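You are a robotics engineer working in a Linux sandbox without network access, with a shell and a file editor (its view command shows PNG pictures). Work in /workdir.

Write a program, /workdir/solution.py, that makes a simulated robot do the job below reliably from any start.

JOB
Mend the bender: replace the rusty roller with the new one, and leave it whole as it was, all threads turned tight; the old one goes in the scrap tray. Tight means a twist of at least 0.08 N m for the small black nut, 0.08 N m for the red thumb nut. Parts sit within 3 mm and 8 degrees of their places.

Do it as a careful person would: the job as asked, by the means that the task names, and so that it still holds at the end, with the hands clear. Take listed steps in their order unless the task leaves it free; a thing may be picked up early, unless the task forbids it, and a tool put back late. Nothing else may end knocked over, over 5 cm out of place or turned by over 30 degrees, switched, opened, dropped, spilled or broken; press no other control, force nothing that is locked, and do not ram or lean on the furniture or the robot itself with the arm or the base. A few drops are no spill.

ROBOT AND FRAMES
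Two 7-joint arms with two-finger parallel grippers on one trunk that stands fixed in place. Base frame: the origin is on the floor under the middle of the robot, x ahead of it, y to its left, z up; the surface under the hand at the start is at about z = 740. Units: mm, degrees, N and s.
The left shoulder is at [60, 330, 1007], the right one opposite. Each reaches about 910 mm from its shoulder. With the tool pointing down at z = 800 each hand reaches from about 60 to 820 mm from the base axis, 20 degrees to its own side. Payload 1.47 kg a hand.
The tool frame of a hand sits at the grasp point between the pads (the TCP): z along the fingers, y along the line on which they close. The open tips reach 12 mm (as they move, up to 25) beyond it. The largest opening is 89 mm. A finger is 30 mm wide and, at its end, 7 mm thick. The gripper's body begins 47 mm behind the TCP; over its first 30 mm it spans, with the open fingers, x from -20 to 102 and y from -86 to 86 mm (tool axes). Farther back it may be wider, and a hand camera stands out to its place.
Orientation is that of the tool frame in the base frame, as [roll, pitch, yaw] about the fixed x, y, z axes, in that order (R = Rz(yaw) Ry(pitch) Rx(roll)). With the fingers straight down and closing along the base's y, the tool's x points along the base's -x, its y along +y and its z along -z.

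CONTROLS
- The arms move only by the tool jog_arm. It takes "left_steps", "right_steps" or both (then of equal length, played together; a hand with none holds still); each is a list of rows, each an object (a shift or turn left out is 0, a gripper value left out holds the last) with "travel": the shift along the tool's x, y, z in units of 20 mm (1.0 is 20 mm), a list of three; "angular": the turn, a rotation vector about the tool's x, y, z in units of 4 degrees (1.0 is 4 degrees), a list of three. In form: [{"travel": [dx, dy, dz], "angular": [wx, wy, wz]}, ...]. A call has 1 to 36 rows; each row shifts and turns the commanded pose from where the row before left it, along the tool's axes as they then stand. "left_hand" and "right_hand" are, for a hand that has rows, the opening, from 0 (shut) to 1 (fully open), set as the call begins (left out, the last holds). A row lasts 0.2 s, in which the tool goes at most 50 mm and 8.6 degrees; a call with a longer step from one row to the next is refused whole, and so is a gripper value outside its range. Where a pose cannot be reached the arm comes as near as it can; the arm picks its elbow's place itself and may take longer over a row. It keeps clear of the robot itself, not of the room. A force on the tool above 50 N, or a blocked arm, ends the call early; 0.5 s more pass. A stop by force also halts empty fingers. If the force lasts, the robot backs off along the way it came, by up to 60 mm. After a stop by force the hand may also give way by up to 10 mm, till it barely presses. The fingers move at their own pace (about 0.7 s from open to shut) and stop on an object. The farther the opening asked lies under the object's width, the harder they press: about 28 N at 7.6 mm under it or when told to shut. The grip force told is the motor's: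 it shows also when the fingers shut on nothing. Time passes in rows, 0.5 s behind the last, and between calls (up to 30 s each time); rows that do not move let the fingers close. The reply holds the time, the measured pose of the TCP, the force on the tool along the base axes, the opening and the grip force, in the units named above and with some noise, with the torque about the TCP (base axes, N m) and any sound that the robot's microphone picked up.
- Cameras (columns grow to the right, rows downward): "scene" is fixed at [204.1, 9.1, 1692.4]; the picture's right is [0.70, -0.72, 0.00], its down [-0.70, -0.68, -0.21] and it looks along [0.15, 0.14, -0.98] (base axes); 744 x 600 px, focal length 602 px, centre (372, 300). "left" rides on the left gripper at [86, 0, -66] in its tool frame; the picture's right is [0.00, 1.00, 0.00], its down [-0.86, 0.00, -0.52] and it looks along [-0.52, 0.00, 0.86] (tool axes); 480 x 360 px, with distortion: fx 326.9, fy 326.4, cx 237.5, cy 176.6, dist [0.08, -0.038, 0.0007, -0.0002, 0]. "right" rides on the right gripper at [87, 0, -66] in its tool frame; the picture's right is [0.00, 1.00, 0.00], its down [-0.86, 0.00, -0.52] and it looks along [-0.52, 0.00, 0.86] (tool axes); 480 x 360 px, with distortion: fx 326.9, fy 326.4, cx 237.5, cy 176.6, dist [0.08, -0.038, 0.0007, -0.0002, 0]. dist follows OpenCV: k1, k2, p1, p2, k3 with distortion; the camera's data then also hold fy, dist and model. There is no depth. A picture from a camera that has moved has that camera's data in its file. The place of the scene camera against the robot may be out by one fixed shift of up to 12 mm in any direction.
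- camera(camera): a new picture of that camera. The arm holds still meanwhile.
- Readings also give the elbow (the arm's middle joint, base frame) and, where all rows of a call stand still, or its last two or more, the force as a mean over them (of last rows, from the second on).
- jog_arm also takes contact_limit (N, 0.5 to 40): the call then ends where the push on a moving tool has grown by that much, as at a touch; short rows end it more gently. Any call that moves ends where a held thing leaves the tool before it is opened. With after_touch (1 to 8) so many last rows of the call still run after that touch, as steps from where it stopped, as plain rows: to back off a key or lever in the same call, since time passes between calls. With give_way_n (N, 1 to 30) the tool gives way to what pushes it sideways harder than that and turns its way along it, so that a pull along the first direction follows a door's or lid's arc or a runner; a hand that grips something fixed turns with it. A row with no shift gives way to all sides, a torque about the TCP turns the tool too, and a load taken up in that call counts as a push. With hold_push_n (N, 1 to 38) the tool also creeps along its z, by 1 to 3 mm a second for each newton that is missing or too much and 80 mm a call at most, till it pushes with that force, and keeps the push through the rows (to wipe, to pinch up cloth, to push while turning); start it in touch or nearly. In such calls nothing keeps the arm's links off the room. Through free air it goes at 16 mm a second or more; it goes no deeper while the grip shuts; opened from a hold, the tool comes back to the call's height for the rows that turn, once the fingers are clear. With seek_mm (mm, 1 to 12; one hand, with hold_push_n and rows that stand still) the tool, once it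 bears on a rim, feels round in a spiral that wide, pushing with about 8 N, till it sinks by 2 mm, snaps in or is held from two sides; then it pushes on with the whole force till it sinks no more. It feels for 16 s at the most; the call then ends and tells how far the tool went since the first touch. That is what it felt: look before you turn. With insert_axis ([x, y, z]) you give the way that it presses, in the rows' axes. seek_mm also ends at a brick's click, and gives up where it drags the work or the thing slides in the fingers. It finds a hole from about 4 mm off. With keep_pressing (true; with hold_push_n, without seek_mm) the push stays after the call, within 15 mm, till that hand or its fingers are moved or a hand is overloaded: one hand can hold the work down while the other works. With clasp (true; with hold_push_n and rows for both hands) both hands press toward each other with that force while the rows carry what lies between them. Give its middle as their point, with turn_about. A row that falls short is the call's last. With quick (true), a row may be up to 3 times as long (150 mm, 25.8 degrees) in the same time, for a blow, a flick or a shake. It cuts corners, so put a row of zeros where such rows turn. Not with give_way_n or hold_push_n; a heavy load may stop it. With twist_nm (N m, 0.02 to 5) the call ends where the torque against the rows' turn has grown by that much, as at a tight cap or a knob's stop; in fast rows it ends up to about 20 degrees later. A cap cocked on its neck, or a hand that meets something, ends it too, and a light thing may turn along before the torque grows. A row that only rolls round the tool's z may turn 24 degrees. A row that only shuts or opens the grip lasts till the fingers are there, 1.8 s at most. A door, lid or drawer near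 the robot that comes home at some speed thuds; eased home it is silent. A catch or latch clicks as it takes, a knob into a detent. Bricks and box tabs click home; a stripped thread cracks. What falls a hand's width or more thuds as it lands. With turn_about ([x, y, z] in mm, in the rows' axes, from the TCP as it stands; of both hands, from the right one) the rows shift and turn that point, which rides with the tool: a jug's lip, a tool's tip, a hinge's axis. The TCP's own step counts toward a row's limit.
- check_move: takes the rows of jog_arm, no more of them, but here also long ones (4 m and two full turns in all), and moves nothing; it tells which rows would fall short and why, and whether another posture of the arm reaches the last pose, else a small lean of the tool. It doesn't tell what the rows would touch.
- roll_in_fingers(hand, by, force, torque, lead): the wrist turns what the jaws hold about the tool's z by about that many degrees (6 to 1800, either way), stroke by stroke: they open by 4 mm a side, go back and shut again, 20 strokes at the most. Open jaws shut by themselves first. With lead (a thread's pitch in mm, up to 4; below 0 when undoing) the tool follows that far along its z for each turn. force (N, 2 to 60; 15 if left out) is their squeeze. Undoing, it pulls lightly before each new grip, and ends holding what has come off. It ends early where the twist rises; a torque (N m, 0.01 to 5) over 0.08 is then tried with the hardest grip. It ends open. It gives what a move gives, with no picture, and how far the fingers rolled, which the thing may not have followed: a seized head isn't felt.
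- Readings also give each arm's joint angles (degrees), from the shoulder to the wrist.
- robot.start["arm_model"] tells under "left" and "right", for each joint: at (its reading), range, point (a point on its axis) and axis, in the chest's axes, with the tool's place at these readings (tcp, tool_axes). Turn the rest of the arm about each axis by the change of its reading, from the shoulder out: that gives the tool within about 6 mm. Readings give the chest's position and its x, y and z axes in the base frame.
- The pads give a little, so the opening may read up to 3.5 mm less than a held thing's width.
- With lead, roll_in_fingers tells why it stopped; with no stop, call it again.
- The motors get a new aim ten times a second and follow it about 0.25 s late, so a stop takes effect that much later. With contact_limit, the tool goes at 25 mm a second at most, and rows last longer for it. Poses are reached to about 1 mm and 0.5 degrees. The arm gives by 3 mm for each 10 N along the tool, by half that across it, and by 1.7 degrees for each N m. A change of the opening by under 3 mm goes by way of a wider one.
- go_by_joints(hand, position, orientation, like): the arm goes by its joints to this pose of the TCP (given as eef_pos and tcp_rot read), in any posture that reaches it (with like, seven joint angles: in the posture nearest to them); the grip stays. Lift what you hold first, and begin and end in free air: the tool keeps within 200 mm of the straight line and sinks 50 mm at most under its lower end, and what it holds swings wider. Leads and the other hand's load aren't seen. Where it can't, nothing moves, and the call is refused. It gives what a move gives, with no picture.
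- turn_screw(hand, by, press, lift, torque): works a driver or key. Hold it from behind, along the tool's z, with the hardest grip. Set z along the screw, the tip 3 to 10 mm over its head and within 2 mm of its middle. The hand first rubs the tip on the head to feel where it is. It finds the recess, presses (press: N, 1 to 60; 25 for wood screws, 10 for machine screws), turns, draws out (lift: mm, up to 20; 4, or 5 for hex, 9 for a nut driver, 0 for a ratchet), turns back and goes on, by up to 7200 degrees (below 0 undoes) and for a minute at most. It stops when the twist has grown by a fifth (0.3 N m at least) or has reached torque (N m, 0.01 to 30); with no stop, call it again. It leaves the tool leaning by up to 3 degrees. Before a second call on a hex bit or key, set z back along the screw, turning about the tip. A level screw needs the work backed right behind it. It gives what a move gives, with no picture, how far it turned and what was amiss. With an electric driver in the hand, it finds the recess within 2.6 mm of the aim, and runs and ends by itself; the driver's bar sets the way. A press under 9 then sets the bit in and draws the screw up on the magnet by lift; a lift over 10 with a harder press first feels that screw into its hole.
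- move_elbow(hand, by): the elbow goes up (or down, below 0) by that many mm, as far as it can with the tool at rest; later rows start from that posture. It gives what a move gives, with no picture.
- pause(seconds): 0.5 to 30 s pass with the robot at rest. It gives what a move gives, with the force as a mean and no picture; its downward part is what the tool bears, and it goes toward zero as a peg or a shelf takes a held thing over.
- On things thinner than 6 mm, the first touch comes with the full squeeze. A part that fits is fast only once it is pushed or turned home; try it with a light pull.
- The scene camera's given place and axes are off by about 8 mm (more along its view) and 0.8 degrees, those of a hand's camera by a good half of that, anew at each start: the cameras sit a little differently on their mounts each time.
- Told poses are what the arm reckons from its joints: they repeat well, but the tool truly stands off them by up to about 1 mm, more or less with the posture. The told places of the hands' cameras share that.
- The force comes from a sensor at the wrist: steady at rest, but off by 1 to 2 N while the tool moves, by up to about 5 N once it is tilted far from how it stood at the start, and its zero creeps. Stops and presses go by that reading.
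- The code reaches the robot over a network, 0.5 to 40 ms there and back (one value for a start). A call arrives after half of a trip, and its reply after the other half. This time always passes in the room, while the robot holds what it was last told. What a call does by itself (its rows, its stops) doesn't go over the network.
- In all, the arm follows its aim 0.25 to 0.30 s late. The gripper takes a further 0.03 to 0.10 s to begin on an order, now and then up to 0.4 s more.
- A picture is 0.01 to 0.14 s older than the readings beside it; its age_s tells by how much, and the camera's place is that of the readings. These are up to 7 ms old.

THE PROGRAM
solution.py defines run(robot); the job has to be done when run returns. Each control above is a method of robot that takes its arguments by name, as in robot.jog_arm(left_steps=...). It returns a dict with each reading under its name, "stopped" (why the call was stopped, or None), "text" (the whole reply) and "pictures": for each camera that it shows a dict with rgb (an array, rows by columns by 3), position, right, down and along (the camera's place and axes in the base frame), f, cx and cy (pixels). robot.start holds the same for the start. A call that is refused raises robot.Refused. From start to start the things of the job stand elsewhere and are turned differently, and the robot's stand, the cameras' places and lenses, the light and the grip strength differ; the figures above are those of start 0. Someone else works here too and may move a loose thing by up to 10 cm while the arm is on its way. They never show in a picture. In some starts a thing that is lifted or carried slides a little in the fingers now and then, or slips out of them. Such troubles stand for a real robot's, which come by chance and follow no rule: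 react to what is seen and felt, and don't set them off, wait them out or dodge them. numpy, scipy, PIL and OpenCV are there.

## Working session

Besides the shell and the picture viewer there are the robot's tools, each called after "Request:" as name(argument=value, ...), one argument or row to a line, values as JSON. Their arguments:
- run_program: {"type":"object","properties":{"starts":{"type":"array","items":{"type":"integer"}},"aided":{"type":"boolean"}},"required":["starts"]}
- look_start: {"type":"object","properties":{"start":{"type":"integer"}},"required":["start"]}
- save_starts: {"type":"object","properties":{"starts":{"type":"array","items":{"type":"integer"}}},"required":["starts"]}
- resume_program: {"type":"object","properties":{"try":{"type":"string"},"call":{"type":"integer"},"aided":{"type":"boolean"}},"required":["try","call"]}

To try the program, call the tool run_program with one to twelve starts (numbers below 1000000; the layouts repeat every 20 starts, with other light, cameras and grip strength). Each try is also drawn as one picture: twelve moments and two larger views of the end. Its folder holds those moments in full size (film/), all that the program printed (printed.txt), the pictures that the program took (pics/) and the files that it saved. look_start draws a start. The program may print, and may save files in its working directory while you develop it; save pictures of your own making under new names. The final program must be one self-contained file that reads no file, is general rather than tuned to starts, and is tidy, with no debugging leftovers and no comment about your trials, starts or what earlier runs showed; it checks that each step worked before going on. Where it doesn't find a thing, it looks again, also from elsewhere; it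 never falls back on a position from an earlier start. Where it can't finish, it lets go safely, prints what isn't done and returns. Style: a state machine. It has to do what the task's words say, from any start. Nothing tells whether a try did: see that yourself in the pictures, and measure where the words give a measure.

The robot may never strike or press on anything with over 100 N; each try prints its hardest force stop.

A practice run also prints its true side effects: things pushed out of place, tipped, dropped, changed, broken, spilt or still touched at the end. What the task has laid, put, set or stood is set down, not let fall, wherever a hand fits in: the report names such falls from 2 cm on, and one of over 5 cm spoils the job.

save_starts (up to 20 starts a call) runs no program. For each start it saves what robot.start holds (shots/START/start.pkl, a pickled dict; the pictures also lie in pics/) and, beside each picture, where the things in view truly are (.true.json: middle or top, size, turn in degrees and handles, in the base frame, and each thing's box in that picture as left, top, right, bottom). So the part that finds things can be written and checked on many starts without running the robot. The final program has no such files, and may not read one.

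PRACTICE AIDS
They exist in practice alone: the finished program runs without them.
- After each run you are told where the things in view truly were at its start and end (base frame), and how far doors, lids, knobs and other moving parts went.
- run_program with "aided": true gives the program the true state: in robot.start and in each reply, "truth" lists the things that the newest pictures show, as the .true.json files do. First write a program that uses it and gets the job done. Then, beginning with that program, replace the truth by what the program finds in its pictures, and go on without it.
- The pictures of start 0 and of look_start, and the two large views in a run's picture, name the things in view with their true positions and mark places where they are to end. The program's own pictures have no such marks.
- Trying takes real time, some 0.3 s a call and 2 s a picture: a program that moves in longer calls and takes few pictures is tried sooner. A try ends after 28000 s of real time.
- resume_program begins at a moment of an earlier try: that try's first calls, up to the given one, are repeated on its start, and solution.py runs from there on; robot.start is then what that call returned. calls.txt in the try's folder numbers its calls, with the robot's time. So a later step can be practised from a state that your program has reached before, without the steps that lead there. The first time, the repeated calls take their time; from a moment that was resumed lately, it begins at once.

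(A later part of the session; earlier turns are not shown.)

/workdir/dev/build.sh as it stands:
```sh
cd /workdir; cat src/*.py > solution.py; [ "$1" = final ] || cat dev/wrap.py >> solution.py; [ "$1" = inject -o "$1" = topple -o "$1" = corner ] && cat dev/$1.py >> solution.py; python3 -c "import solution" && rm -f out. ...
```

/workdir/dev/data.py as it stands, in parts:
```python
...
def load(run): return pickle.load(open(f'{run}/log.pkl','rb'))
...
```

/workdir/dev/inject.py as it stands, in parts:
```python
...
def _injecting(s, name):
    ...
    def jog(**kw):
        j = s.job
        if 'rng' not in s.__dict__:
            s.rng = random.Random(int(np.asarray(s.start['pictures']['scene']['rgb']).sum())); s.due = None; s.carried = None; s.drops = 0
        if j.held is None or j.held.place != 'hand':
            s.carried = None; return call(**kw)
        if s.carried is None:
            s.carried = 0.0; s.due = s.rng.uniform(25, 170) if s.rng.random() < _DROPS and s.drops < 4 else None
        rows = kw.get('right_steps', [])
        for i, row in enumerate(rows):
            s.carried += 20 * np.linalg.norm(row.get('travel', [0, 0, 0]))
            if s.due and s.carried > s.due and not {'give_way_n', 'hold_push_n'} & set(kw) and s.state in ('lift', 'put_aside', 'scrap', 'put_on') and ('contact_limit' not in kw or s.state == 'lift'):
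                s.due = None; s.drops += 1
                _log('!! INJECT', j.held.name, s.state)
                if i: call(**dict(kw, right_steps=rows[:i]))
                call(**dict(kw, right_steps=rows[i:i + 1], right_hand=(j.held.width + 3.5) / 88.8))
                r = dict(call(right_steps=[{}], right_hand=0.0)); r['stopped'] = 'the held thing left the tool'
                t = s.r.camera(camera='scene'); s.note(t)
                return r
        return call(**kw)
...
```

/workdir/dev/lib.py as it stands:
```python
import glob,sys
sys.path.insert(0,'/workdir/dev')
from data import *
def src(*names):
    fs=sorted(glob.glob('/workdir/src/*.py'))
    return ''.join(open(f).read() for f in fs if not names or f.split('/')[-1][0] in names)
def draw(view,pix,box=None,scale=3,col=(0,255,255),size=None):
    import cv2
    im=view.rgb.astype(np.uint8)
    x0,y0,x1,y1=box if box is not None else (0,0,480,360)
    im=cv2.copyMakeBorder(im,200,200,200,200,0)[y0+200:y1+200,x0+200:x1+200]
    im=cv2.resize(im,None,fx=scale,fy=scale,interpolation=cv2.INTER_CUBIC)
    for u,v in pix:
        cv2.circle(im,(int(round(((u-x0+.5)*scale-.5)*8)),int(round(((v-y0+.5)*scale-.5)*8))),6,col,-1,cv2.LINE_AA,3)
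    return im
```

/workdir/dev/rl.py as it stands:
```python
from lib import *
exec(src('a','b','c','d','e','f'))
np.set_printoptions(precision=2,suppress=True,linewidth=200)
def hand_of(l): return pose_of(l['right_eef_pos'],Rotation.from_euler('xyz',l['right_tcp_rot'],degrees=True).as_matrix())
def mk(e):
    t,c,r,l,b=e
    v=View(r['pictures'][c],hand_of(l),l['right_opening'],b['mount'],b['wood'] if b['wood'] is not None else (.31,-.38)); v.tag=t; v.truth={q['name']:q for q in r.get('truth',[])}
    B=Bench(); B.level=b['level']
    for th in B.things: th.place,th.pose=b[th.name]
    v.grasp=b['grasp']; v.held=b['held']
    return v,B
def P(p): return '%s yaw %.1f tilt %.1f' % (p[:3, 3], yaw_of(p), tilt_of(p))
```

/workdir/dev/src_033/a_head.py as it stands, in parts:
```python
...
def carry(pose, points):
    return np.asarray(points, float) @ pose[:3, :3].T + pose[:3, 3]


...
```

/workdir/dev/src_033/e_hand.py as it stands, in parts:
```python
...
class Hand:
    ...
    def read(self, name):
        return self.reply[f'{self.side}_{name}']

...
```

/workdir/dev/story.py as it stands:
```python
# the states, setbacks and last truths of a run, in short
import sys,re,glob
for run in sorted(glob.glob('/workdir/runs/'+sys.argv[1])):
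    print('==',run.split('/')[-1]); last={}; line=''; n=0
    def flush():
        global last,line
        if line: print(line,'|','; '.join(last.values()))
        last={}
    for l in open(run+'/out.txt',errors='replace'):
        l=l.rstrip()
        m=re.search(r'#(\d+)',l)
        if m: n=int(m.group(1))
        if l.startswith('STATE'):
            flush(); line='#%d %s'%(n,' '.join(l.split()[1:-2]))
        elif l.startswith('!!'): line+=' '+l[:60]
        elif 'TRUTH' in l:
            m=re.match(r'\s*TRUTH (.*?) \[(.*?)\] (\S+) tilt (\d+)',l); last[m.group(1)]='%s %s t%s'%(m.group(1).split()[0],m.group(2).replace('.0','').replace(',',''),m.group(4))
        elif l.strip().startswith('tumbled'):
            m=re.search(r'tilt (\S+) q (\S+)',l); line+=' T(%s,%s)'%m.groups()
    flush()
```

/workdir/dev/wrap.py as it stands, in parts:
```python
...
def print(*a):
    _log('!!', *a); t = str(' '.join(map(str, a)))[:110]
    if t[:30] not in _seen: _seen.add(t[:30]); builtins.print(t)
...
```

Request:
run_program(
  starts=[61,62,63,67,68,69,71,74,75,77,80,82],
  aided=true,
)

```text
start 61: the program ran to its end; ended at 760 s after 323 calls; force stops 0; side effects: none; picture: runs/033_start61/film.png
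truly, at the start (base frame, mm): new roller middle [438.0, 119.0, 758.0], turned 168.0 degrees; brass guide roller middle [376.0, 53.0, 767.0], turned -90.0 degrees; brass guide roller middle [376.0, -13.0, 767.0], turned -90.0 degrees; crank middle [353.0, -15.0, 805.0], turned -90.0 degrees; white spacer middle [353.0, 20.0, 802.0], turned -90.0 degrees; small black nut middle [376.0, 53.0, 779.0], turned -90.0 degrees; small black nut middle [376.0, -13.0, 779.0], turned -90.0 degrees; red thumb nut middle [353.0, 20.0, 813.0], turned -90.0 degrees; rusty roller middle [353.0, 20.0, 778.0], turned -90.0 degrees; scrap top [307.0, 247.0, 744.0], turned -60.0 degrees; bender leaflet middle [592.0, 130.0, 873.0], turned -91.0 degrees; scrap tray middle [307.0, 247.0, 754.0], turned -60.0 degrees; pickup carton middle [518.0, -290.0, 753.0], turned -86.0 degrees; knob carton middle [433.0, -300.0, 752.0], turned -96.0 degrees; pick carton middle [353.0, -290.0, 749.0], turned -82.0 degrees
truly, at the end (base frame, mm): new roller middle [353.0, 20.0, 778.0], turned -179.0 degrees; brass guide roller middle [376.0, 53.0, 767.0], turned -90.0 degrees; brass guide roller middle [376.0, -13.0, 767.0], turned -90.0 degrees; crank middle [353.0, -15.0, 805.0], turned -90.0 degrees; white spacer middle [353.0, 20.0, 802.0], turned 90.0 degrees; small black nut middle [376.0, 53.0, 779.0], turned -90.0 degrees; small black nut middle [376.0, -13.0, 779.0], turned -90.0 degrees; red thumb nut middle [353.0, 20.0, 813.0], turned -61.0 degrees; rusty roller middle [307.0, 248.0, 762.0], turned -113.0 degrees; scrap top [307.0, 247.0, 744.0], turned -60.0 degrees; bender leaflet middle [592.0, 130.0, 873.0], turned -91.0 degrees; scrap tray middle [307.0, 247.0, 754.0], turned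 -60.0 degrees
put_on: stopped in row 9 (right hand): the held thing left the tool
The bender is mended and the rusty roller is in the scrap tray.

start 62: the program ran to its end; ended at 787 s after 345 calls; force stops 0; side effects: none; picture: runs/033_start62/film.png
truly, at the start (base frame, mm): new roller middle [536.0, -17.0, 758.0], turned 98.0 degrees; brass guide roller middle [426.0, 103.0, 767.0], turned -90.0 degrees; brass guide roller middle [426.0, 37.0, 767.0], turned -90.0 degrees; crank middle [403.0, 36.0, 805.0], turned -90.0 degrees; white spacer middle [403.0, 70.0, 802.0], turned -90.0 degrees; small black nut middle [426.0, 103.0, 779.0], turned -90.0 degrees; small black nut middle [426.0, 37.0, 779.0], turned -90.0 degrees; red thumb nut middle [403.0, 70.0, 813.0], turned -90.0 degrees; rusty roller middle [403.0, 70.0, 778.0], turned -90.0 degrees; scrap top [329.0, 254.0, 744.0], turned -68.0 degrees; scrap tray middle [329.0, 254.0, 754.0], turned -68.0 degrees; pick carton middle [403.0, -240.0, 749.0], turned -82.0 degrees; wax tin middle [323.0, -250.0, 749.0], turned -90.0 degrees; knob carton middle [483.0, -250.0, 752.0], turned -96.0 degrees; bender leaflet middle [703.0, 129.0, 873.0], turned -94.0 degrees; pickup carton middle [568.0, -240.0, 753.0], turned -86.0 degrees
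truly, at the end (base frame, mm): new roller middle [403.0, 70.0, 778.0], turned 90.0 degrees; brass guide roller middle [426.0, 103.0, 767.0], turned -90.0 degrees; brass guide roller middle [426.0, 37.0, 767.0], turned -90.0 degrees; crank middle [403.0, 35.0, 805.0], turned -90.0 degrees; white spacer middle [403.0, 70.0, 802.0], turned 59.0 degrees; small black nut middle [426.0, 103.0, 779.0], turned -90.0 degrees; small black nut middle [426.0, 37.0, 779.0], turned -90.0 degrees; red thumb nut middle [403.0, 70.0, 813.0], turned -91.0 degrees; rusty roller middle [329.0, 254.0, 762.0], turned -115.0 degrees; scrap top [329.0, 254.0, 744.0], turned -68.0 degrees; scrap tray middle [329.0, 254.0, 754.0], turned -68.0 degrees; bender leaflet middle [703.0, 129.0, 873.0], turned -94.0 degrees
truly, parts that move: blue card box inner wall turns from 90 (shut) to 0 (open) degrees: 0 at the start, 0 to 0 on the way, 0 at the end
put_on: stopped in row 8 (right hand): the held thing left the tool
put_on: stopped in row 1 (right hand): the held thing left the tool
The bender is mended and the rusty roller is in the scrap tray.

start 63: the program ran to its end; ended at 655 s after 273 calls; force stops 0; side effects: none; picture: runs/033_start63/film.png
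truly, at the start (base frame, mm): new roller middle [255.0, -102.0, 758.0], turned 53.0 degrees; brass guide roller middle [376.0, 153.0, 767.0], turned -90.0 degrees; brass guide roller middle [376.0, 87.0, 767.0], turned -90.0 degrees; crank middle [353.0, 85.0, 805.0], turned -90.0 degrees; white spacer middle [353.0, 120.0, 802.0], turned -90.0 degrees; small black nut middle [376.0, 153.0, 779.0], turned -90.0 degrees; small black nut middle [376.0, 87.0, 779.0], turned -90.0 degrees; red thumb nut middle [353.0, 120.0, 813.0], turned -90.0 degrees; rusty roller middle [353.0, 120.0, 778.0], turned -90.0 degrees; scrap top [353.0, 367.0, 744.0], turned -73.0 degrees; scrap tray middle [353.0, 367.0, 754.0], turned -73.0 degrees; bender leaflet middle [656.0, 227.0, 873.0], turned -92.0 degrees; pickup carton middle [518.0, -190.0, 753.0], turned -86.0 degrees; knob carton middle [433.0, -200.0, 752.0], turned -96.0 degrees; pick carton middle [353.0, -190.0, 749.0], turned -82.0 degrees; wax tin middle [273.0, -200.0, 749.0], turned -90.0 degrees
truly, at the end (base frame, mm): new roller middle [353.0, 120.0, 778.0], turned 90.0 degrees; brass guide roller middle [376.0, 153.0, 767.0], turned -90.0 degrees; brass guide roller middle [376.0, 87.0, 767.0], turned -90.0 degrees; crank middle [353.0, 85.0, 805.0], turned -90.0 degrees; white spacer middle [353.0, 120.0, 802.0], turned 62.0 degrees; small black nut middle [376.0, 153.0, 779.0], turned -90.0 degrees; small black nut middle [376.0, 87.0, 779.0], turned -90.0 degrees; red thumb nut middle [353.0, 120.0, 813.0], turned -1.0 degrees; rusty roller middle [351.0, 362.0, 762.0], turned -112.0 degrees; scrap top [353.0, 367.0, 744.0], turned -73.0 degrees; scrap tray middle [353.0, 367.0, 754.0], turned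 -73.0 degrees; bender leaflet middle [656.0, 227.0, 873.0], turned -92.0 degrees
truly, parts that move: blue card box inner wall turns from 90 (shut) to 0 (open) degrees: 0 at the start, 0 to 0 on the way, 0 at the end; blue card box right front ear turns from 90 (shut) to 0 (open) degrees: -0 at the start, -0 to -0 on the way, -0 at the end; blue card box wall top turns from 90 (shut) to 0 (open) degrees: 0 at the start, 0 to 0 on the way, 0 at the end
The bender is mended and the rusty roller is in the scrap tray.

start 67: the program ran to its end; ended at 653 s after 254 calls; force stops 0; side effects: none; picture: runs/033_start67/film.png
truly, at the start (base frame, mm): new roller middle [310.0, 130.0, 758.0], turned -6.0 degrees; brass guide roller middle [376.0, 53.0, 767.0], turned -90.0 degrees; brass guide roller middle [376.0, -13.0, 767.0], turned -90.0 degrees; crank middle [353.0, -14.0, 805.0], turned -90.0 degrees; white spacer middle [353.0, 20.0, 802.0], turned -90.0 degrees; small black nut middle [376.0, 53.0, 779.0], turned -90.0 degrees; small black nut middle [376.0, -13.0, 779.0], turned -90.0 degrees; red thumb nut middle [353.0, 20.0, 813.0], turned -90.0 degrees; rusty roller middle [353.0, 20.0, 778.0], turned -90.0 degrees; scrap top [304.0, 252.0, 744.0], turned -124.0 degrees; bender leaflet middle [581.0, 146.0, 873.0], turned -92.0 degrees; scrap tray middle [304.0, 252.0, 754.0], turned -124.0 degrees; pick carton middle [353.0, -290.0, 749.0], turned -82.0 degrees; knob carton middle [433.0, -300.0, 752.0], turned -96.0 degrees; pickup carton middle [518.0, -290.0, 753.0], turned -86.0 degrees
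truly, at the end (base frame, mm): new roller middle [353.0, 20.0, 778.0], turned 0.0 degrees; brass guide roller middle [376.0, 53.0, 767.0], turned -90.0 degrees; brass guide roller middle [376.0, -13.0, 767.0], turned -90.0 degrees; crank middle [353.0, -14.0, 805.0], turned -90.0 degrees; white spacer middle [353.0, 20.0, 802.0], turned 142.0 degrees; small black nut middle [376.0, 53.0, 779.0], turned -90.0 degrees; small black nut middle [376.0, -13.0, 779.0], turned -90.0 degrees; red thumb nut middle [353.0, 20.0, 813.0], turned -91.0 degrees; rusty roller middle [304.0, 253.0, 762.0], turned -113.0 degrees; scrap top [304.0, 252.0, 744.0], turned -124.0 degrees; bender leaflet middle [581.0, 146.0, 873.0], turned -92.0 degrees; scrap tray middle [304.0, 252.0, 754.0], turned -124.0 degrees
The bender is mended and the rusty roller is in the scrap tray.

start 68: the program ran to its end; ended at 650 s after 255 calls; force stops 0; side effects: none; picture: runs/033_start68/film.png
truly, at the start (base frame, mm): new roller middle [251.0, 5.0, 758.0], turned 173.0 degrees; brass guide roller middle [376.0, 53.0, 767.0], turned -90.0 degrees; brass guide roller middle [376.0, -13.0, 767.0], turned -90.0 degrees; crank middle [353.0, -14.0, 805.0], turned -90.0 degrees; white spacer middle [353.0, 20.0, 802.0], turned -90.0 degrees; small black nut middle [376.0, 53.0, 779.0], turned -90.0 degrees; small black nut middle [376.0, -13.0, 779.0], turned -90.0 degrees; red thumb nut middle [353.0, 20.0, 813.0], turned -90.0 degrees; rusty roller middle [353.0, 20.0, 778.0], turned -90.0 degrees; scrap top [380.0, 206.0, 744.0], turned -101.0 degrees; scrap tray middle [380.0, 206.0, 754.0], turned -101.0 degrees; pick carton middle [353.0, -290.0, 749.0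], turned -82.0 degrees; knob carton middle [433.0, -300.0, 752.0], turned -96.0 degrees; bender leaflet middle [654.0, 21.0, 873.0], turned -87.0 degrees; pickup carton middle [518.0, -290.0, 753.0], turned -86.0 degrees
truly, at the end (base frame, mm): new roller middle [353.0, 20.0, 778.0], turned -180.0 degrees; brass guide roller middle [376.0, 53.0, 767.0], turned -90.0 degrees; brass guide roller middle [376.0, -13.0, 767.0], turned -90.0 degrees; crank middle [353.0, -14.0, 805.0], turned -90.0 degrees; white spacer middle [353.0, 20.0, 802.0], turned 59.0 degrees; small black nut middle [376.0, 53.0, 779.0], turned -90.0 degrees; small black nut middle [376.0, -13.0, 779.0], turned -90.0 degrees; red thumb nut middle [353.0, 20.0, 813.0], turned -91.0 degrees; rusty roller middle [380.0, 206.0, 762.0], turned -121.0 degrees; scrap top [380.0, 206.0, 744.0], turned -101.0 degrees; scrap tray middle [380.0, 206.0, 754.0], turned -101.0 degrees; bender leaflet middle [654.0, 21.0, 873.0], turned -87.0 degrees
The bender is mended and the rusty roller is in the scrap tray.

start 69: the program ran to its end; ended at 643 s after 258 calls; force stops 0; side effects: none; picture: runs/033_start69/film.png
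truly, at the start (base frame, mm): new roller middle [333.0, -187.0, 758.0], turned 58.0 degrees; brass guide roller middle [376.0, 53.0, 767.0], turned -90.0 degrees; brass guide roller middle [376.0, -13.0, 767.0], turned -90.0 degrees; crank middle [353.0, -14.0, 805.0], turned -90.0 degrees; white spacer middle [353.0, 20.0, 802.0], turned -90.0 degrees; small black nut middle [376.0, 53.0, 779.0], turned -90.0 degrees; small black nut middle [376.0, -13.0, 779.0], turned -90.0 degrees; red thumb nut middle [353.0, 20.0, 813.0], turned -90.0 degrees; rusty roller middle [353.0, 20.0, 778.0], turned -90.0 degrees; scrap top [307.0, 208.0, 744.0], turned -121.0 degrees; bender leaflet middle [621.0, 116.0, 873.0], turned -91.0 degrees; scrap tray middle [307.0, 208.0, 754.0], turned -121.0 degrees; knob carton middle [433.0, -300.0, 752.0], turned -96.0 degrees; pick carton middle [353.0, -290.0, 749.0], turned -82.0 degrees; pickup carton middle [518.0, -290.0, 753.0], turned -86.0 degrees; wax tin middle [273.0, -300.0, 749.0], turned -90.0 degrees
truly, at the end (base frame, mm): new roller middle [353.0, 20.0, 778.0], turned 91.0 degrees; brass guide roller middle [376.0, 53.0, 767.0], turned -90.0 degrees; brass guide roller middle [376.0, -13.0, 767.0], turned -90.0 degrees; crank middle [354.0, -15.0, 805.0], turned -90.0 degrees; small black nut middle [376.0, 53.0, 779.0], turned -90.0 degrees; small black nut middle [376.0, -13.0, 779.0], turned -90.0 degrees; red thumb nut middle [353.0, 20.0, 813.0], turned 0.0 degrees; rusty roller middle [307.0, 208.0, 762.0], turned -115.0 degrees; scrap top [307.0, 208.0, 744.0], turned -121.0 degrees; scrap tray middle [307.0, 208.0, 754.0], turned -121.0 degrees; bender leaflet middle [621.0, 116.0, 873.0], turned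 -91.0 degrees
truly, parts that move: blue card box inner wall turns from 90 (shut) to 0 (open) degrees: 0 at the start, 0 to 0 on the way, 0 at the end; blue card box wall top turns from 90 (shut) to 0 (open) degrees: 0 at the start, 0 to 0 on the way, 0 at the end; blue card box front wall turns from 90 (shut) to 0 (open) degrees: -0 at the start, -0 to -0 on the way, -0 at the end; blue card box right front ear turns from 90 (shut) to 0 (open) degrees: -0 at the start, -0 to -0 on the way, -0 at the end
The bender is mended and the rusty roller is in the scrap tray.

start 71: the program ran to its end; ended at 651 s after 250 calls; force stops 0; side effects: none; picture: runs/033_start71/film.png
truly, at the start (base frame, mm): new roller middle [483.0, 112.0, 758.0], turned 29.0 degrees; brass guide roller middle [376.0, 53.0, 767.0], turned -90.0 degrees; brass guide roller middle [376.0, -13.0, 767.0], turned -90.0 degrees; crank middle [353.0, -14.0, 805.0], turned -90.0 degrees; small black nut middle [376.0, 53.0, 779.0], turned -90.0 degrees; small black nut middle [376.0, -13.0, 779.0], turned -90.0 degrees; red thumb nut middle [353.0, 20.0, 813.0], turned -90.0 degrees; rusty roller middle [353.0, 20.0, 778.0], turned -90.0 degrees; scrap top [360.0, 246.0, 744.0], turned -82.0 degrees; scrap tray middle [360.0, 246.0, 754.0], turned -82.0 degrees; bender leaflet middle [668.0, 96.0, 873.0], turned -101.0 degrees; pick carton middle [353.0, -290.0, 749.0], turned -82.0 degrees; knob carton middle [433.0, -300.0, 752.0], turned -96.0 degrees; wax tin middle [273.0, -300.0, 749.0], turned -90.0 degrees; pickup carton middle [518.0, -290.0, 753.0], turned -86.0 degrees
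truly, at the end (base frame, mm): new roller middle [353.0, 20.0, 778.0], turned 0.0 degrees; brass guide roller middle [376.0, 53.0, 767.0], turned -90.0 degrees; brass guide roller middle [376.0, -13.0, 767.0], turned -90.0 degrees; crank middle [353.0, -14.0, 805.0], turned -91.0 degrees; small black nut middle [376.0, 53.0, 779.0], turned -90.0 degrees; small black nut middle [376.0, -13.0, 779.0], turned -90.0 degrees; red thumb nut middle [353.0, 20.0, 813.0], turned -1.0 degrees; rusty roller middle [359.0, 246.0, 762.0], turned -118.0 degrees; scrap top [360.0, 246.0, 744.0], turned -82.0 degrees; scrap tray middle [360.0, 246.0, 754.0], turned -82.0 degrees; bender leaflet middle [668.0, 96.0, 873.0], turned -101.0 degrees
truly, parts that move: blue card box inner wall turns from 90 (shut) to 0 (open) degrees: 0 at the start, 0 to 0 on the way, 0 at the end
The bender is mended and the rusty roller is in the scrap tray.

start 74: the program ran to its end; ended at 641 s after 252 calls; force stops 0; side effects: none; picture: runs/033_start74/film.png
truly, at the start (base frame, mm): new roller middle [462.0, 109.0, 758.0], turned 123.0 degrees; brass guide roller middle [376.0, 53.0, 767.0], turned -90.0 degrees; brass guide roller middle [376.0, -13.0, 767.0], turned -90.0 degrees; crank middle [353.0, -15.0, 805.0], turned -90.0 degrees; small black nut middle [376.0, 53.0, 779.0], turned -90.0 degrees; small black nut middle [376.0, -13.0, 779.0], turned -90.0 degrees; red thumb nut middle [353.0, 20.0, 813.0], turned -90.0 degrees; rusty roller middle [353.0, 20.0, 778.0], turned -90.0 degrees; scrap top [372.0, 269.0, 744.0], turned -61.0 degrees; scrap tray middle [372.0, 269.0, 754.0], turned -61.0 degrees; bender leaflet middle [651.0, 166.0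, 873.0], turned -100.0 degrees; pickup carton middle [518.0, -290.0, 753.0], turned -86.0 degrees; knob carton middle [433.0, -300.0, 752.0], turned -96.0 degrees
truly, at the end (base frame, mm): new roller middle [353.0, 20.0, 778.0], turned 90.0 degrees; brass guide roller middle [376.0, 53.0, 767.0], turned -90.0 degrees; brass guide roller middle [376.0, -13.0, 767.0], turned -90.0 degrees; crank middle [353.0, -15.0, 805.0], turned -90.0 degrees; small black nut middle [376.0, 53.0, 779.0], turned -90.0 degrees; small black nut middle [376.0, -13.0, 779.0], turned -90.0 degrees; red thumb nut middle [353.0, 20.0, 813.0], turned -1.0 degrees; rusty roller middle [372.0, 269.0, 762.0], turned -117.0 degrees; scrap top [372.0, 269.0, 744.0], turned -61.0 degrees; scrap tray middle [372.0, 269.0, 754.0], turned -61.0 degrees; bender leaflet middle [651.0, 166.0, 873.0], turned -100.0 degrees
The bender is mended and the rusty roller is in the scrap tray.

start 75: the program ran to its end; ended at 666 s after 287 calls; force stops 0; side effects: none; picture: runs/033_start75/film.png
truly, at the start (base frame, mm): new roller middle [717.0, -107.0, 758.0], turned -160.0 degrees; brass guide roller middle [576.0, 53.0, 767.0], turned -90.0 degrees; brass guide roller middle [576.0, -13.0, 767.0], turned -90.0 degrees; crank middle [553.0, -14.0, 805.0], turned -90.0 degrees; white spacer middle [553.0, 20.0, 802.0], turned -90.0 degrees; small black nut middle [576.0, 53.0, 779.0], turned -90.0 degrees; small black nut middle [576.0, -13.0, 779.0], turned -90.0 degrees; red thumb nut middle [553.0, 20.0, 813.0], turned -90.0 degrees; rusty roller middle [553.0, 20.0, 778.0], turned -90.0 degrees; scrap top [614.0, 260.0, 744.0], turned -87.0 degrees; wax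 tin middle [473.0, -300.0, 749.0], turned -90.0 degrees; pick carton middle [553.0, -290.0, 749.0], turned -82.0 degrees; knob carton middle [633.0, -300.0, 752.0], turned -96.0 degrees; scrap tray middle [614.0, 260.0, 754.0], turned -87.0 degrees; pickup carton middle [718.0, -290.0, 753.0], turned -86.0 degrees; blue card box inner wall middle [603.0, -421.0, 741.0], turned to 0.0 degrees (shut 90.0, open 0.0)
truly, at the end (base frame, mm): new roller middle [553.0, 20.0, 778.0], turned -180.0 degrees; brass guide roller middle [576.0, 53.0, 767.0], turned -90.0 degrees; brass guide roller middle [576.0, -13.0, 767.0], turned -90.0 degrees; crank middle [554.0, -15.0, 805.0], turned -90.0 degrees; white spacer middle [553.0, 20.0, 802.0], turned 57.0 degrees; small black nut middle [576.0, 53.0, 779.0], turned -90.0 degrees; small black nut middle [576.0, -13.0, 779.0], turned -90.0 degrees; red thumb nut middle [553.0, 20.0, 813.0], turned -46.0 degrees; rusty roller middle [610.0, 255.0, 762.0], turned -133.0 degrees; scrap top [614.0, 260.0, 744.0], turned -87.0 degrees; scrap tray middle [614.0, 260.0, 754.0], turned -87.0 degrees; bender leaflet middle [869.0, 75.0, 873.0], turned -86.0 degrees
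truly, parts that move: blue card box inner wall turns from 90 (shut) to 0 (open) degrees: 0 at the start, 0 to 0 on the way, 0 at the end; blue card box wall top turns from 90 (shut) to 0 (open) degrees: 0 at the start, 0 to 0 on the way, 0 at the end
The bender is mended and the rusty roller is in the scrap tray.

start 77: the program ran to its end; ended at 728 s after 329 calls; force stops 0; side effects: none; picture: runs/033_start77/film.png
truly, at the start (base frame, mm): new roller middle [585.0, -165.0, 758.0], turned 118.0 degrees; brass guide roller middle [576.0, 53.0, 767.0], turned -90.0 degrees; brass guide roller middle [576.0, -13.0, 767.0], turned -90.0 degrees; crank middle [553.0, -14.0, 805.0], turned -90.0 degrees; white spacer middle [553.0, 20.0, 802.0], turned -90.0 degrees; small black nut middle [576.0, 53.0, 779.0], turned -90.0 degrees; small black nut middle [576.0, -13.0, 779.0], turned -90.0 degrees; red thumb nut middle [553.0, 20.0, 813.0], turned -90.0 degrees; rusty roller middle [553.0, 20.0, 778.0], turned -90.0 degrees; scrap top [494.0, 241.0, 744.0], turned -120.0 degrees; scrap tray middle [494.0, 241.0, 754.0], turned -120.0 degrees; wax tin middle [473.0, -300.0, 749.0], turned -90.0 degrees; pick carton middle [553.0, -290.0, 749.0], turned -82.0 degrees; knob carton middle [633.0, -300.0, 752.0], turned -96.0 degrees; bender leaflet middle [783.0, 132.0, 873.0], turned -90.0 degrees; blue card box inner wall middle [603.0, -421.0, 741.0], turned to 0.0 degrees (shut 90.0, open 0.0)
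truly, at the end (base frame, mm): new roller middle [553.0, 20.0, 778.0], turned 91.0 degrees; brass guide roller middle [576.0, 53.0, 767.0], turned -90.0 degrees; brass guide roller middle [576.0, -13.0, 767.0], turned -90.0 degrees; crank middle [553.0, -14.0, 805.0], turned -90.0 degrees; white spacer middle [553.0, 20.0, 802.0], turned -172.0 degrees; small black nut middle [576.0, 53.0, 779.0], turned -90.0 degrees; small black nut middle [576.0, -13.0, 779.0], turned -90.0 degrees; red thumb nut middle [553.0, 20.0, 813.0], turned -91.0 degrees; rusty roller middle [491.0, 238.0, 762.0], turned -127.0 degrees; scrap top [494.0, 241.0, 744.0], turned -120.0 degrees; bender leaflet middle [783.0, 132.0, 873.0], turned -90.0 degrees; scrap tray middle [494.0, 241.0, 754.0], turned -120.0 degrees
truly, parts that move: blue card box inner wall turns from 90 (shut) to 0 (open) degrees: 0 at the start, 0 to 0 on the way, 0 at the end; blue card box right front ear turns from 90 (shut) to 0 (open) degrees: -0 at the start, -0 to -0 on the way, -0 at the end; blue card box wall top turns from 90 (shut) to 0 (open) degrees: 0 at the start, 0 to 0 on the way, 0 at the end
put_on: stopped in row 2 (right hand): the held thing left the tool
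The bender is mended and the rusty roller is in the scrap tray.

start 80: the program ran to its end; ended at 643 s after 257 calls; force stops 0; side effects: none; picture: runs/033_start80/film.png
truly, at the start (base frame, mm): new roller middle [392.0, -86.0, 758.0], turned -131.0 degrees; brass guide roller middle [426.0, 103.0, 767.0], turned -90.0 degrees; brass guide roller middle [426.0, 37.0, 767.0], turned -90.0 degrees; crank middle [403.0, 36.0, 805.0], turned -90.0 degrees; white spacer middle [403.0, 70.0, 802.0], turned -90.0 degrees; small black nut middle [426.0, 103.0, 779.0], turned -90.0 degrees; small black nut middle [426.0, 37.0, 779.0], turned -90.0 degrees; red thumb nut middle [403.0, 70.0, 813.0], turned -90.0 degrees; rusty roller middle [403.0, 70.0, 778.0], turned -90.0 degrees; scrap top [349.0, 266.0, 744.0], turned -125.0 degrees; pickup carton middle [568.0, -240.0, 753.0], turned -86.0 degrees; knob carton middle [483.0, -250.0, 752.0], turned -96.0 degrees; scrap tray middle [349.0, 266.0, 754.0], turned -125.0 degrees; bender leaflet middle [699.0, 191.0, 873.0], turned -84.0 degrees
truly, at the end (base frame, mm): new roller middle [403.0, 70.0, 778.0], turned -90.0 degrees; brass guide roller middle [426.0, 103.0, 767.0], turned -90.0 degrees; brass guide roller middle [426.0, 37.0, 767.0], turned -90.0 degrees; crank middle [403.0, 35.0, 805.0], turned -90.0 degrees; white spacer middle [403.0, 70.0, 802.0], turned 107.0 degrees; small black nut middle [426.0, 103.0, 779.0], turned -90.0 degrees; small black nut middle [426.0, 37.0, 779.0], turned -90.0 degrees; red thumb nut middle [403.0, 70.0, 813.0], turned -91.0 degrees; rusty roller middle [348.0, 266.0, 762.0], turned -116.0 degrees; scrap top [349.0, 266.0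, 744.0], turned -125.0 degrees; scrap tray middle [349.0, 266.0, 754.0], turned -125.0 degrees; bender leaflet middle [699.0, 191.0, 873.0], turned -84.0 degrees
The bender is mended and the rusty roller is in the scrap tray.

start 82: the program ran to its end; ended at 664 s after 254 calls; force stops 0; side effects: none; picture: runs/033_start82/film.png
truly, at the start (base frame, mm): new roller middle [536.0, -17.0, 758.0], turned 98.0 degrees; brass guide roller middle [426.0, 103.0, 767.0], turned -90.0 degrees; brass guide roller middle [426.0, 37.0, 767.0], turned -90.0 degrees; crank middle [403.0, 35.0, 805.0], turned -90.0 degrees; white spacer middle [403.0, 70.0, 802.0], turned -90.0 degrees; small black nut middle [426.0, 103.0, 779.0], turned -90.0 degrees; small black nut middle [426.0, 37.0, 779.0], turned -90.0 degrees; red thumb nut middle [403.0, 70.0, 813.0], turned -90.0 degrees; rusty roller middle [403.0, 70.0, 778.0], turned -90.0 degrees; scrap top [329.0, 254.0, 744.0], turned -68.0 degrees; scrap tray middle [329.0, 254.0, 754.0], turned -68.0 degrees; pick carton middle [403.0, -240.0, 749.0], turned -82.0 degrees; wax tin middle [323.0, -250.0, 749.0], turned -90.0 degrees; knob carton middle [483.0, -250.0, 752.0], turned -96.0 degrees; pickup carton middle [568.0, -240.0, 753.0], turned -86.0 degrees
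truly, at the end (base frame, mm): new roller middle [403.0, 70.0, 778.0], turned 90.0 degrees; brass guide roller middle [426.0, 103.0, 767.0], turned -90.0 degrees; brass guide roller middle [426.0, 37.0, 767.0], turned -90.0 degrees; crank middle [403.0, 35.0, 805.0], turned -91.0 degrees; white spacer middle [403.0, 70.0, 802.0], turned 89.0 degrees; small black nut middle [426.0, 103.0, 779.0], turned -90.0 degrees; small black nut middle [426.0, 37.0, 779.0], turned -90.0 degrees; red thumb nut middle [403.0, 70.0, 813.0], turned -91.0 degrees; rusty roller middle [330.0, 254.0, 762.0], turned -115.0 degrees; scrap top [329.0, 254.0, 744.0], turned -68.0 degrees; scrap tray middle [329.0, 254.0, 754.0], turned -68.0 degrees; bender leaflet middle [703.0, 129.0, 873.0], turned -94.0 degrees
The bender is mended and the rusty roller is in the scrap tray.
```

```bash
cd /workdir; for s in 61 62 77; do python3 dev/story.py 033_start$s | grep -B2 -A6 "!!.*left the tool" | cut -c1-200; grep -n -B7 -A2 "held thing left" runs/033_start$s/out.txt | grep -v "^[0-9]*-STATE\|!!" | cut -c1-190 | head -24; done
```

```text
248-      seen_in_hand crank [19.87  0.3  26.9 ] (was [19.85  0.   26.9 ]) q 0.68
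250-   #186 jog_ 3 t423 [ 352.9 -122.1  778.4  -89.8    0.1    0.1] F [0.3, 0.0, -1.1] Mz -0.01 op 25.8 J7 -54.7 {'contact_limit': 15}  
251-      TRUTH crank [353.0, -137.0, 772.0] -90.0 tilt 0 [752.0, 793.0]
253-   #187 jog_ 4 t425 [ 352.3 -122.2  844.2  -89.8    0.1    0.1] F [0.4, 0.3, -0.9] Mz -0.01 op 25.8 J7 -56.5   
254-      TRUTH crank [352.0, -137.0, 838.0] -90.0 tilt 0 [818.0, 859.0]
255:   #188 jog_ 9 t427 [353.   -0.  857.9 -89.8   0.1   0.1] F [0.5, 0.4, -0.3] Mz -0.01 op 0.0 J7 -40.9  stopped in row 9 (right hand): the held thing left the tool; the commanded  
256-      TRUTH crank [342.0, -87.0, 774.0] -53.0 tilt 20 [738.0, 809.0]
259-   #189 jog_ 1 t428 [353.1  -0.  857.9 -89.8   0.1   0.1] F [0.1, 0.0, -0.1] Mz -0.01 op 40.1 J7 -40.9 {'right_hand': 0.45}  
231-      seen_in_hand crank [19.37 -0.63 26.2 ] (was [19.7  0.  26.2]) q 0.71
233-   #171 jog_ 3 t407 [423.2 -61.7 777.9 -89.5  -0.    0. ] F [-0.1, 0.2, -0.5] Mz -0.02 op 26.0 J7 -49.2 {'contact_limit': 15}  
234-      TRUTH crank [424.0, -76.0, 773.0] -89.0 tilt 0 [752.0, 793.0]
236-   #172 jog_ 4 t408 [423.7 -61.8 843.7 -89.5   0.1  -0. ] F [-0.1, 0.4, -0.6] Mz -0.02 op 26.0 J7 -52.1   
237-      TRUTH crank [424.0, -76.0, 838.0] -89.0 tilt 0 [818.0, 859.0]
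238:   #173 jog_ 8 t410 [402.8  50.2 857.2 -89.9   0.   -0.1] F [-0.2, 0.2, 0.1] Mz -0.02 op 0.0 J7 -37.1  stopped in row 8 (right hand): the held thing left the tool; the commanded  
239-      TRUTH crank [400.0, -32.0, 775.0] -54.0 tilt 22 [738.0, 812.0]
242-   #174 jog_ 1 t411 [402.8  50.1 857.2 -89.9   0.   -0.1] F [-0.2, 0.4, -0.1] Mz -0.02 op 40.0 J7 -37.1 {'right_hand': 0.45}  
--
307-      seen_in_hand crank [19.86 -0.45 26.5 ] (was [20.11  0.   26.5 ]) q 0.71
309-   #226 jog_ 3 t498 [482.8 -51.9 778.5 -89.    0.2  -0. ] F [-0.1, 0.4, -0.4] Mz -0.02 op 26.0 J7 -57.3 {'contact_limit': 15}  
310-      TRUTH crank [484.0, -65.0, 773.0] -89.0 tilt 0 [752.0, 793.0]
312-   #227 jog_ 4 t500 [483.3 -51.9 844.7 -89.    0.1  -0. ] F [0.0, 0.7, 0.1] Mz -0.03 op 0.0 J7 -57.3   
313-      TRUTH crank [483.0, -61.0, 760.0] -90.0 tilt 0 [740.0, 781.0]
314:   #228 jog_ 9 t501 [482.9 -51.3 844.6 -88.9   0.2   0. ] F [-0.3, 1.2, 0.1] Mz -0.02 op 0.0 J7 -57.3  stopped in row 1 (right hand): the held thing left the tool; the commanded  
317-   #229 jog_ 1 t502 [483.5 -51.9 844.4 -88.9   0.2   0. ] F [0.2, 0.6, 0.2] Mz -0.03 op 40.0 J7 -57.4 {'right_hand': 0.45}  
260-      seen_in_hand crank [19.38 -0.94 26.41] (was [19.47 -0.   26.4 ]) q 0.55
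262-   #197 jog_ 3 t426 [628.1 -98.3 778.3 -89.8   0.4   0.1] F [0.0, -0.2, -0.8] Mz 0.0 op 25.9 J7 -62.5 {'contact_limit': 15}  
263-      TRUTH crank [628.0, -112.0, 772.0] -90.0 tilt 0 [752.0, 793.0]
265-   #198 jog_ 4 t428 [628.4 -98.1 844.6 -89.7   0.3   0.1] F [-0.2, 0.4, -0.1] Mz 0.01 op 0.0 J7 -63.2   
266-      TRUTH crank [656.0, -78.0, 751.0] -100.0 tilt 98 [736.0, 767.0]
267:   #199 jog_ 9 t429 [626.5 -94.7 845.1 -89.5   0.4   0.2] F [-0.8, 1.8, -0.2] Mz 0.01 op 0.0 J7 -63.1  stopped in row 2 (right hand): the held thing left the tool; the commanded  
270-   #200 jog_ 1 t430 [628.3 -97.2 845.  -90.    0.3   0.1] F [-0.1, 0.6, -0.1] Mz 0.01 op 39.9 J7 -62.9 {'right_hand': 0.45}  
```

```bash
cd /workdir && for f in runs/0{1[0-9],2[0-4],33}_start*/out.txt; do awk -v f=$f '/^STATE/{st=$2" "$3" "$4} /INJECT/{inj=1} /^!!.*(left the tool|left the fingers|has slid)/{if(!inj) print f, st, "|", substr($0,1,90); inj=0}' $f; done 2>/dev/null; ls -d runs/0{1[0-9],2[0-4],33}_start* | cut -c6-8 | uniq -c | tr '\n' ' '
```

```text
runs/017_start0/out.txt put_on white spacer | !! put_on: the white spacer has slid in the fingers
runs/017_start2/out.txt put_on white spacer | !! put_on: the white spacer has slid in the fingers
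runs/017_start9/out.txt put_on white spacer | !! put_on: the white spacer has slid in the fingers
runs/017_start9/out.txt put_on white spacer | !! put_on: the white spacer has slid in the fingers
runs/018_start3/out.txt lift rusty roller | !! lift: stopped in row 14 (right hand): the held thing left the tool
runs/018_start6/out.txt put_on crank cpu | !! put_on: stopped in row 2 (right hand): the held thing left the tool
runs/018_start6/out.txt put_on white spacer | !! put_on: the white spacer has slid in the fingers
runs/024_start57/out.txt put_on red thumb | !! put_on: the red thumb nut has slid in the fingers
runs/033_start61/out.txt put_on crank cpu | !! put_on: stopped in row 9 (right hand): the held thing left the tool
runs/033_start62/out.txt put_on crank cpu | !! put_on: stopped in row 8 (right hand): the held thing left the tool
runs/033_start62/out.txt put_on crank cpu | !! put_on: stopped in row 1 (right hand): the held thing left the tool
runs/033_start77/out.txt put_on crank cpu | !! put_on: stopped in row 2 (right hand): the held thing left the tool
      1 010       1 011       1 012       4 013      10 014       6 015       1 016       4 017      12 018      12 019       8 020       1 021       8 022      12 023      12 024      12 033 
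```

```bash
cd /workdir && cat > dev/t25.py <<'E'
from rl import *
import sys
for f in sorted(sum((glob.glob('runs/%s_start*/log.pkl'%r) for r in sys.argv[1:]),[])):
    run=f.split('/')[1]; L=load('runs/'+run); out=[]
    for e in L:
        if e[4]['held']=='crank' and e[0]=='take':
            T=[t for t in e[2].get('truth',[]) if t['name']=='crank']
            h=hand_of(e[3]); loc=carry(np.linalg.inv(h),T[0]['centre']).round(1) if T else None
            out.append('F%.1f op%.1f %s'%(e[3]['right_finger_force'],e[3]['right_opening'],loc))
    txt=open('runs/%s/out.txt'%run).read()
    print(run,'SLIP' if 'left the tool' in txt else '    ',*out,sep=' | ')
E
python3 dev/t25.py 018 024 033
```

```text
018_start1 |      | F27.7 op26.0 [-15.1   0.2   8. ] | F28.8 op26.0 [-14.8  -0.5   5.3]
018_start10 |      | F27.9 op25.9 [-14.7  -0.1   7.9] | F27.9 op25.9 [-12.7  -0.4   6.3]
018_start11 |      | F27.7 op26.0 [-15.3   0.1   7.8] | F28.1 op26.0 [-14.9   0.2   5.6]
018_start13 |      | F27.2 op26.0 [-15.1  -0.5   9. ] | F27.6 op26.0 [-14.7   0.3   6.6]
018_start14 |      | F25.2 op26.0 [-13.9  -0.1   7.9] | F24.9 op26.0 [-12.7   1.    5.5]
018_start15 |      | F27.7 op25.9 [-17.1  -0.1   8.8] | F27.8 op25.9 [-14.   -0.7   6.5]
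018_start17 |      | F27.7 op26.0 [-15.8   0.4   8. ] | F28.0 op26.0 [-14.4   0.3   6. ]
018_start3 | SLIP | F27.2 op26.0 [-14.1   0.5   7.4] | F27.8 op26.0 [-14.1  -0.6   5.2]
018_start5 |      | F27.4 op26.0 [-16.2   0.5   8.6] | F27.7 op26.0 [-14.7  -0.8   6.1] | F28.0 op26.0 [-14.   -0.    5.3]
018_start6 | SLIP | F21.1 op26.0 [-15.5  -0.5   8.4] | F21.9 op26.0 [-13.6  -0.1   5.9] | F21.9 op26.0 [-13.3  -0.4   5.4]
018_start7 |      | F27.6 op26.0 [-14.4   0.6   8.5] | F28.1 op26.0 [-13.4  -0.1   5.3]
018_start8 |      | F27.6 op26.0 [-15.   -0.5   7.9]
024_start52 |      | F25.9 op26.0 [-14.   -0.2   8.2] | F26.0 op26.0 [-14.3  -0.1   4.8]
024_start53 |      | F28.2 op25.9 [-14.7   0.2   6.7] | F27.8 op25.9 [-14.    0.2   4.6]
024_start54 |      | F27.6 op25.9 [-15.5  -0.    7.4] | F28.0 op25.9 [-14.3   0.2   5.6]
024_start55 |      | F22.8 op26.0 [-14.9  -0.1   7.1] | F23.2 op26.0 [-14.3   0.2   5.4]
024_start56 |      | F22.7 op25.9 [-15.3   0.2   8.2] | F22.8 op25.9 [-13.9   0.4   5.2]
024_start57 |      | F27.8 op26.0 [-16.   -0.7   8.5] | F27.6 op26.0 [-14.   -0.3   6.4]
024_start58 |      | F28.1 op26.1 [-15.3  -0.    8.1] | F28.1 op26.1 [-14.2  -0.5   6. ]
024_start59 |      | F27.8 op25.9 [-15.7   0.3   7.4] | F28.1 op25.9 [-13.5   0.3   4.9]
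024_start61 |      | F27.9 op25.8 [-15.1   0.3   7.7] | F28.0 op25.8 [-13.2   0.3   6. ]
024_start63 |      | F21.8 op25.8 [-15.2  -0.2   7.5] | F21.7 op25.8 [-14.2  -0.5   6.5]
024_start67 |      | F21.5 op26.0 [-15.5   0.2   8.5] | F22.0 op26.0 [-15.5   0.1   5.7]
024_start68 |      | F28.1 op26.0 [-15.8  -0.4   7.6] | F27.6 op26.0 [-15.5  -0.8   5.4]
033_start61 | SLIP | F27.9 op25.8 [-14.8   0.8   7.3] | F28.1 op25.8 [-14.6  -0.1   5.6] | F27.8 op25.8 [ 9.1  0.2 12. ] | F28.0 op25.8 [-14.    0.8   5.8]
033_start62 | SLIP | F23.3 op26.0 [-14.6   0.6   7.5] | F24.0 op26.0 [-13.8   0.4   6. ] | F23.6 op26.0 [-18.6   0.2   4.9] | F23.9 op26.0 [-13.4   0.8   6.3] | F23.6 op26.0 [-13.5   1.    6.6]
033_start63 |      | F21.8 op25.8 [-15.7   0.1   8.2] | F22.1 op25.8 [-14.2  -0.5   5.3]
033_start67 |      | F22.1 op26.0 [-15.5  -0.    7.1] | F22.3 op26.0 [-14.   -0.1   5.9]
033_start68 |      | F27.9 op26.0 [-15.9  -0.8   7.7] | F27.4 op26.0 [-14.8  -1.1   5.3]
033_start69 |      | F27.9 op26.0 [-15.   -0.1   8.2] | F27.7 op26.0 [-14.1  -0.6   5.3]
033_start71 |      | F28.0 op26.1 [-14.7   1.1   7. ] | F27.8 op26.1 [-14.5   0.9   5.2]
033_start74 |      | F27.8 op26.0 [-15.    0.7   7.5] | F27.9 op26.0 [-14.    0.7   4.6]
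033_start75 |      | F27.8 op26.0 [-14.3  -0.1   8.4] | F27.8 op26.0 [-14.4  -0.7   5.3]
033_start77 | SLIP | F27.7 op25.9 [-14.3   0.3   7.6] | F27.6 op25.9 [-13.8  -0.6   5.4] | F28.1 op25.9 [-13.6  -0.3   5.7]
033_start80 |      | F28.0 op26.0 [-14.5  -0.6   7.5] | F27.6 op26.0 [-13.   -0.1   5.1]
033_start82 |      | F24.6 op26.0 [-14.9  -0.1   7.9] | F24.7 op26.0 [-14.5  -0.1   5.9]
```

```bash
cd /workdir && sed -i "s/s.rng.uniform(25, 170) if s.rng.random() < _DROPS and s.drops < 4 else None/s.rng.uniform(25, 230) if s.rng.random() < (0.75 if j.held.name == 'crank' and j.guides_tight else 0.05) and s.drops < 3 else None/" dev/inject.py && sh dev/build.sh inject
```

```text
1878 solution.py
```

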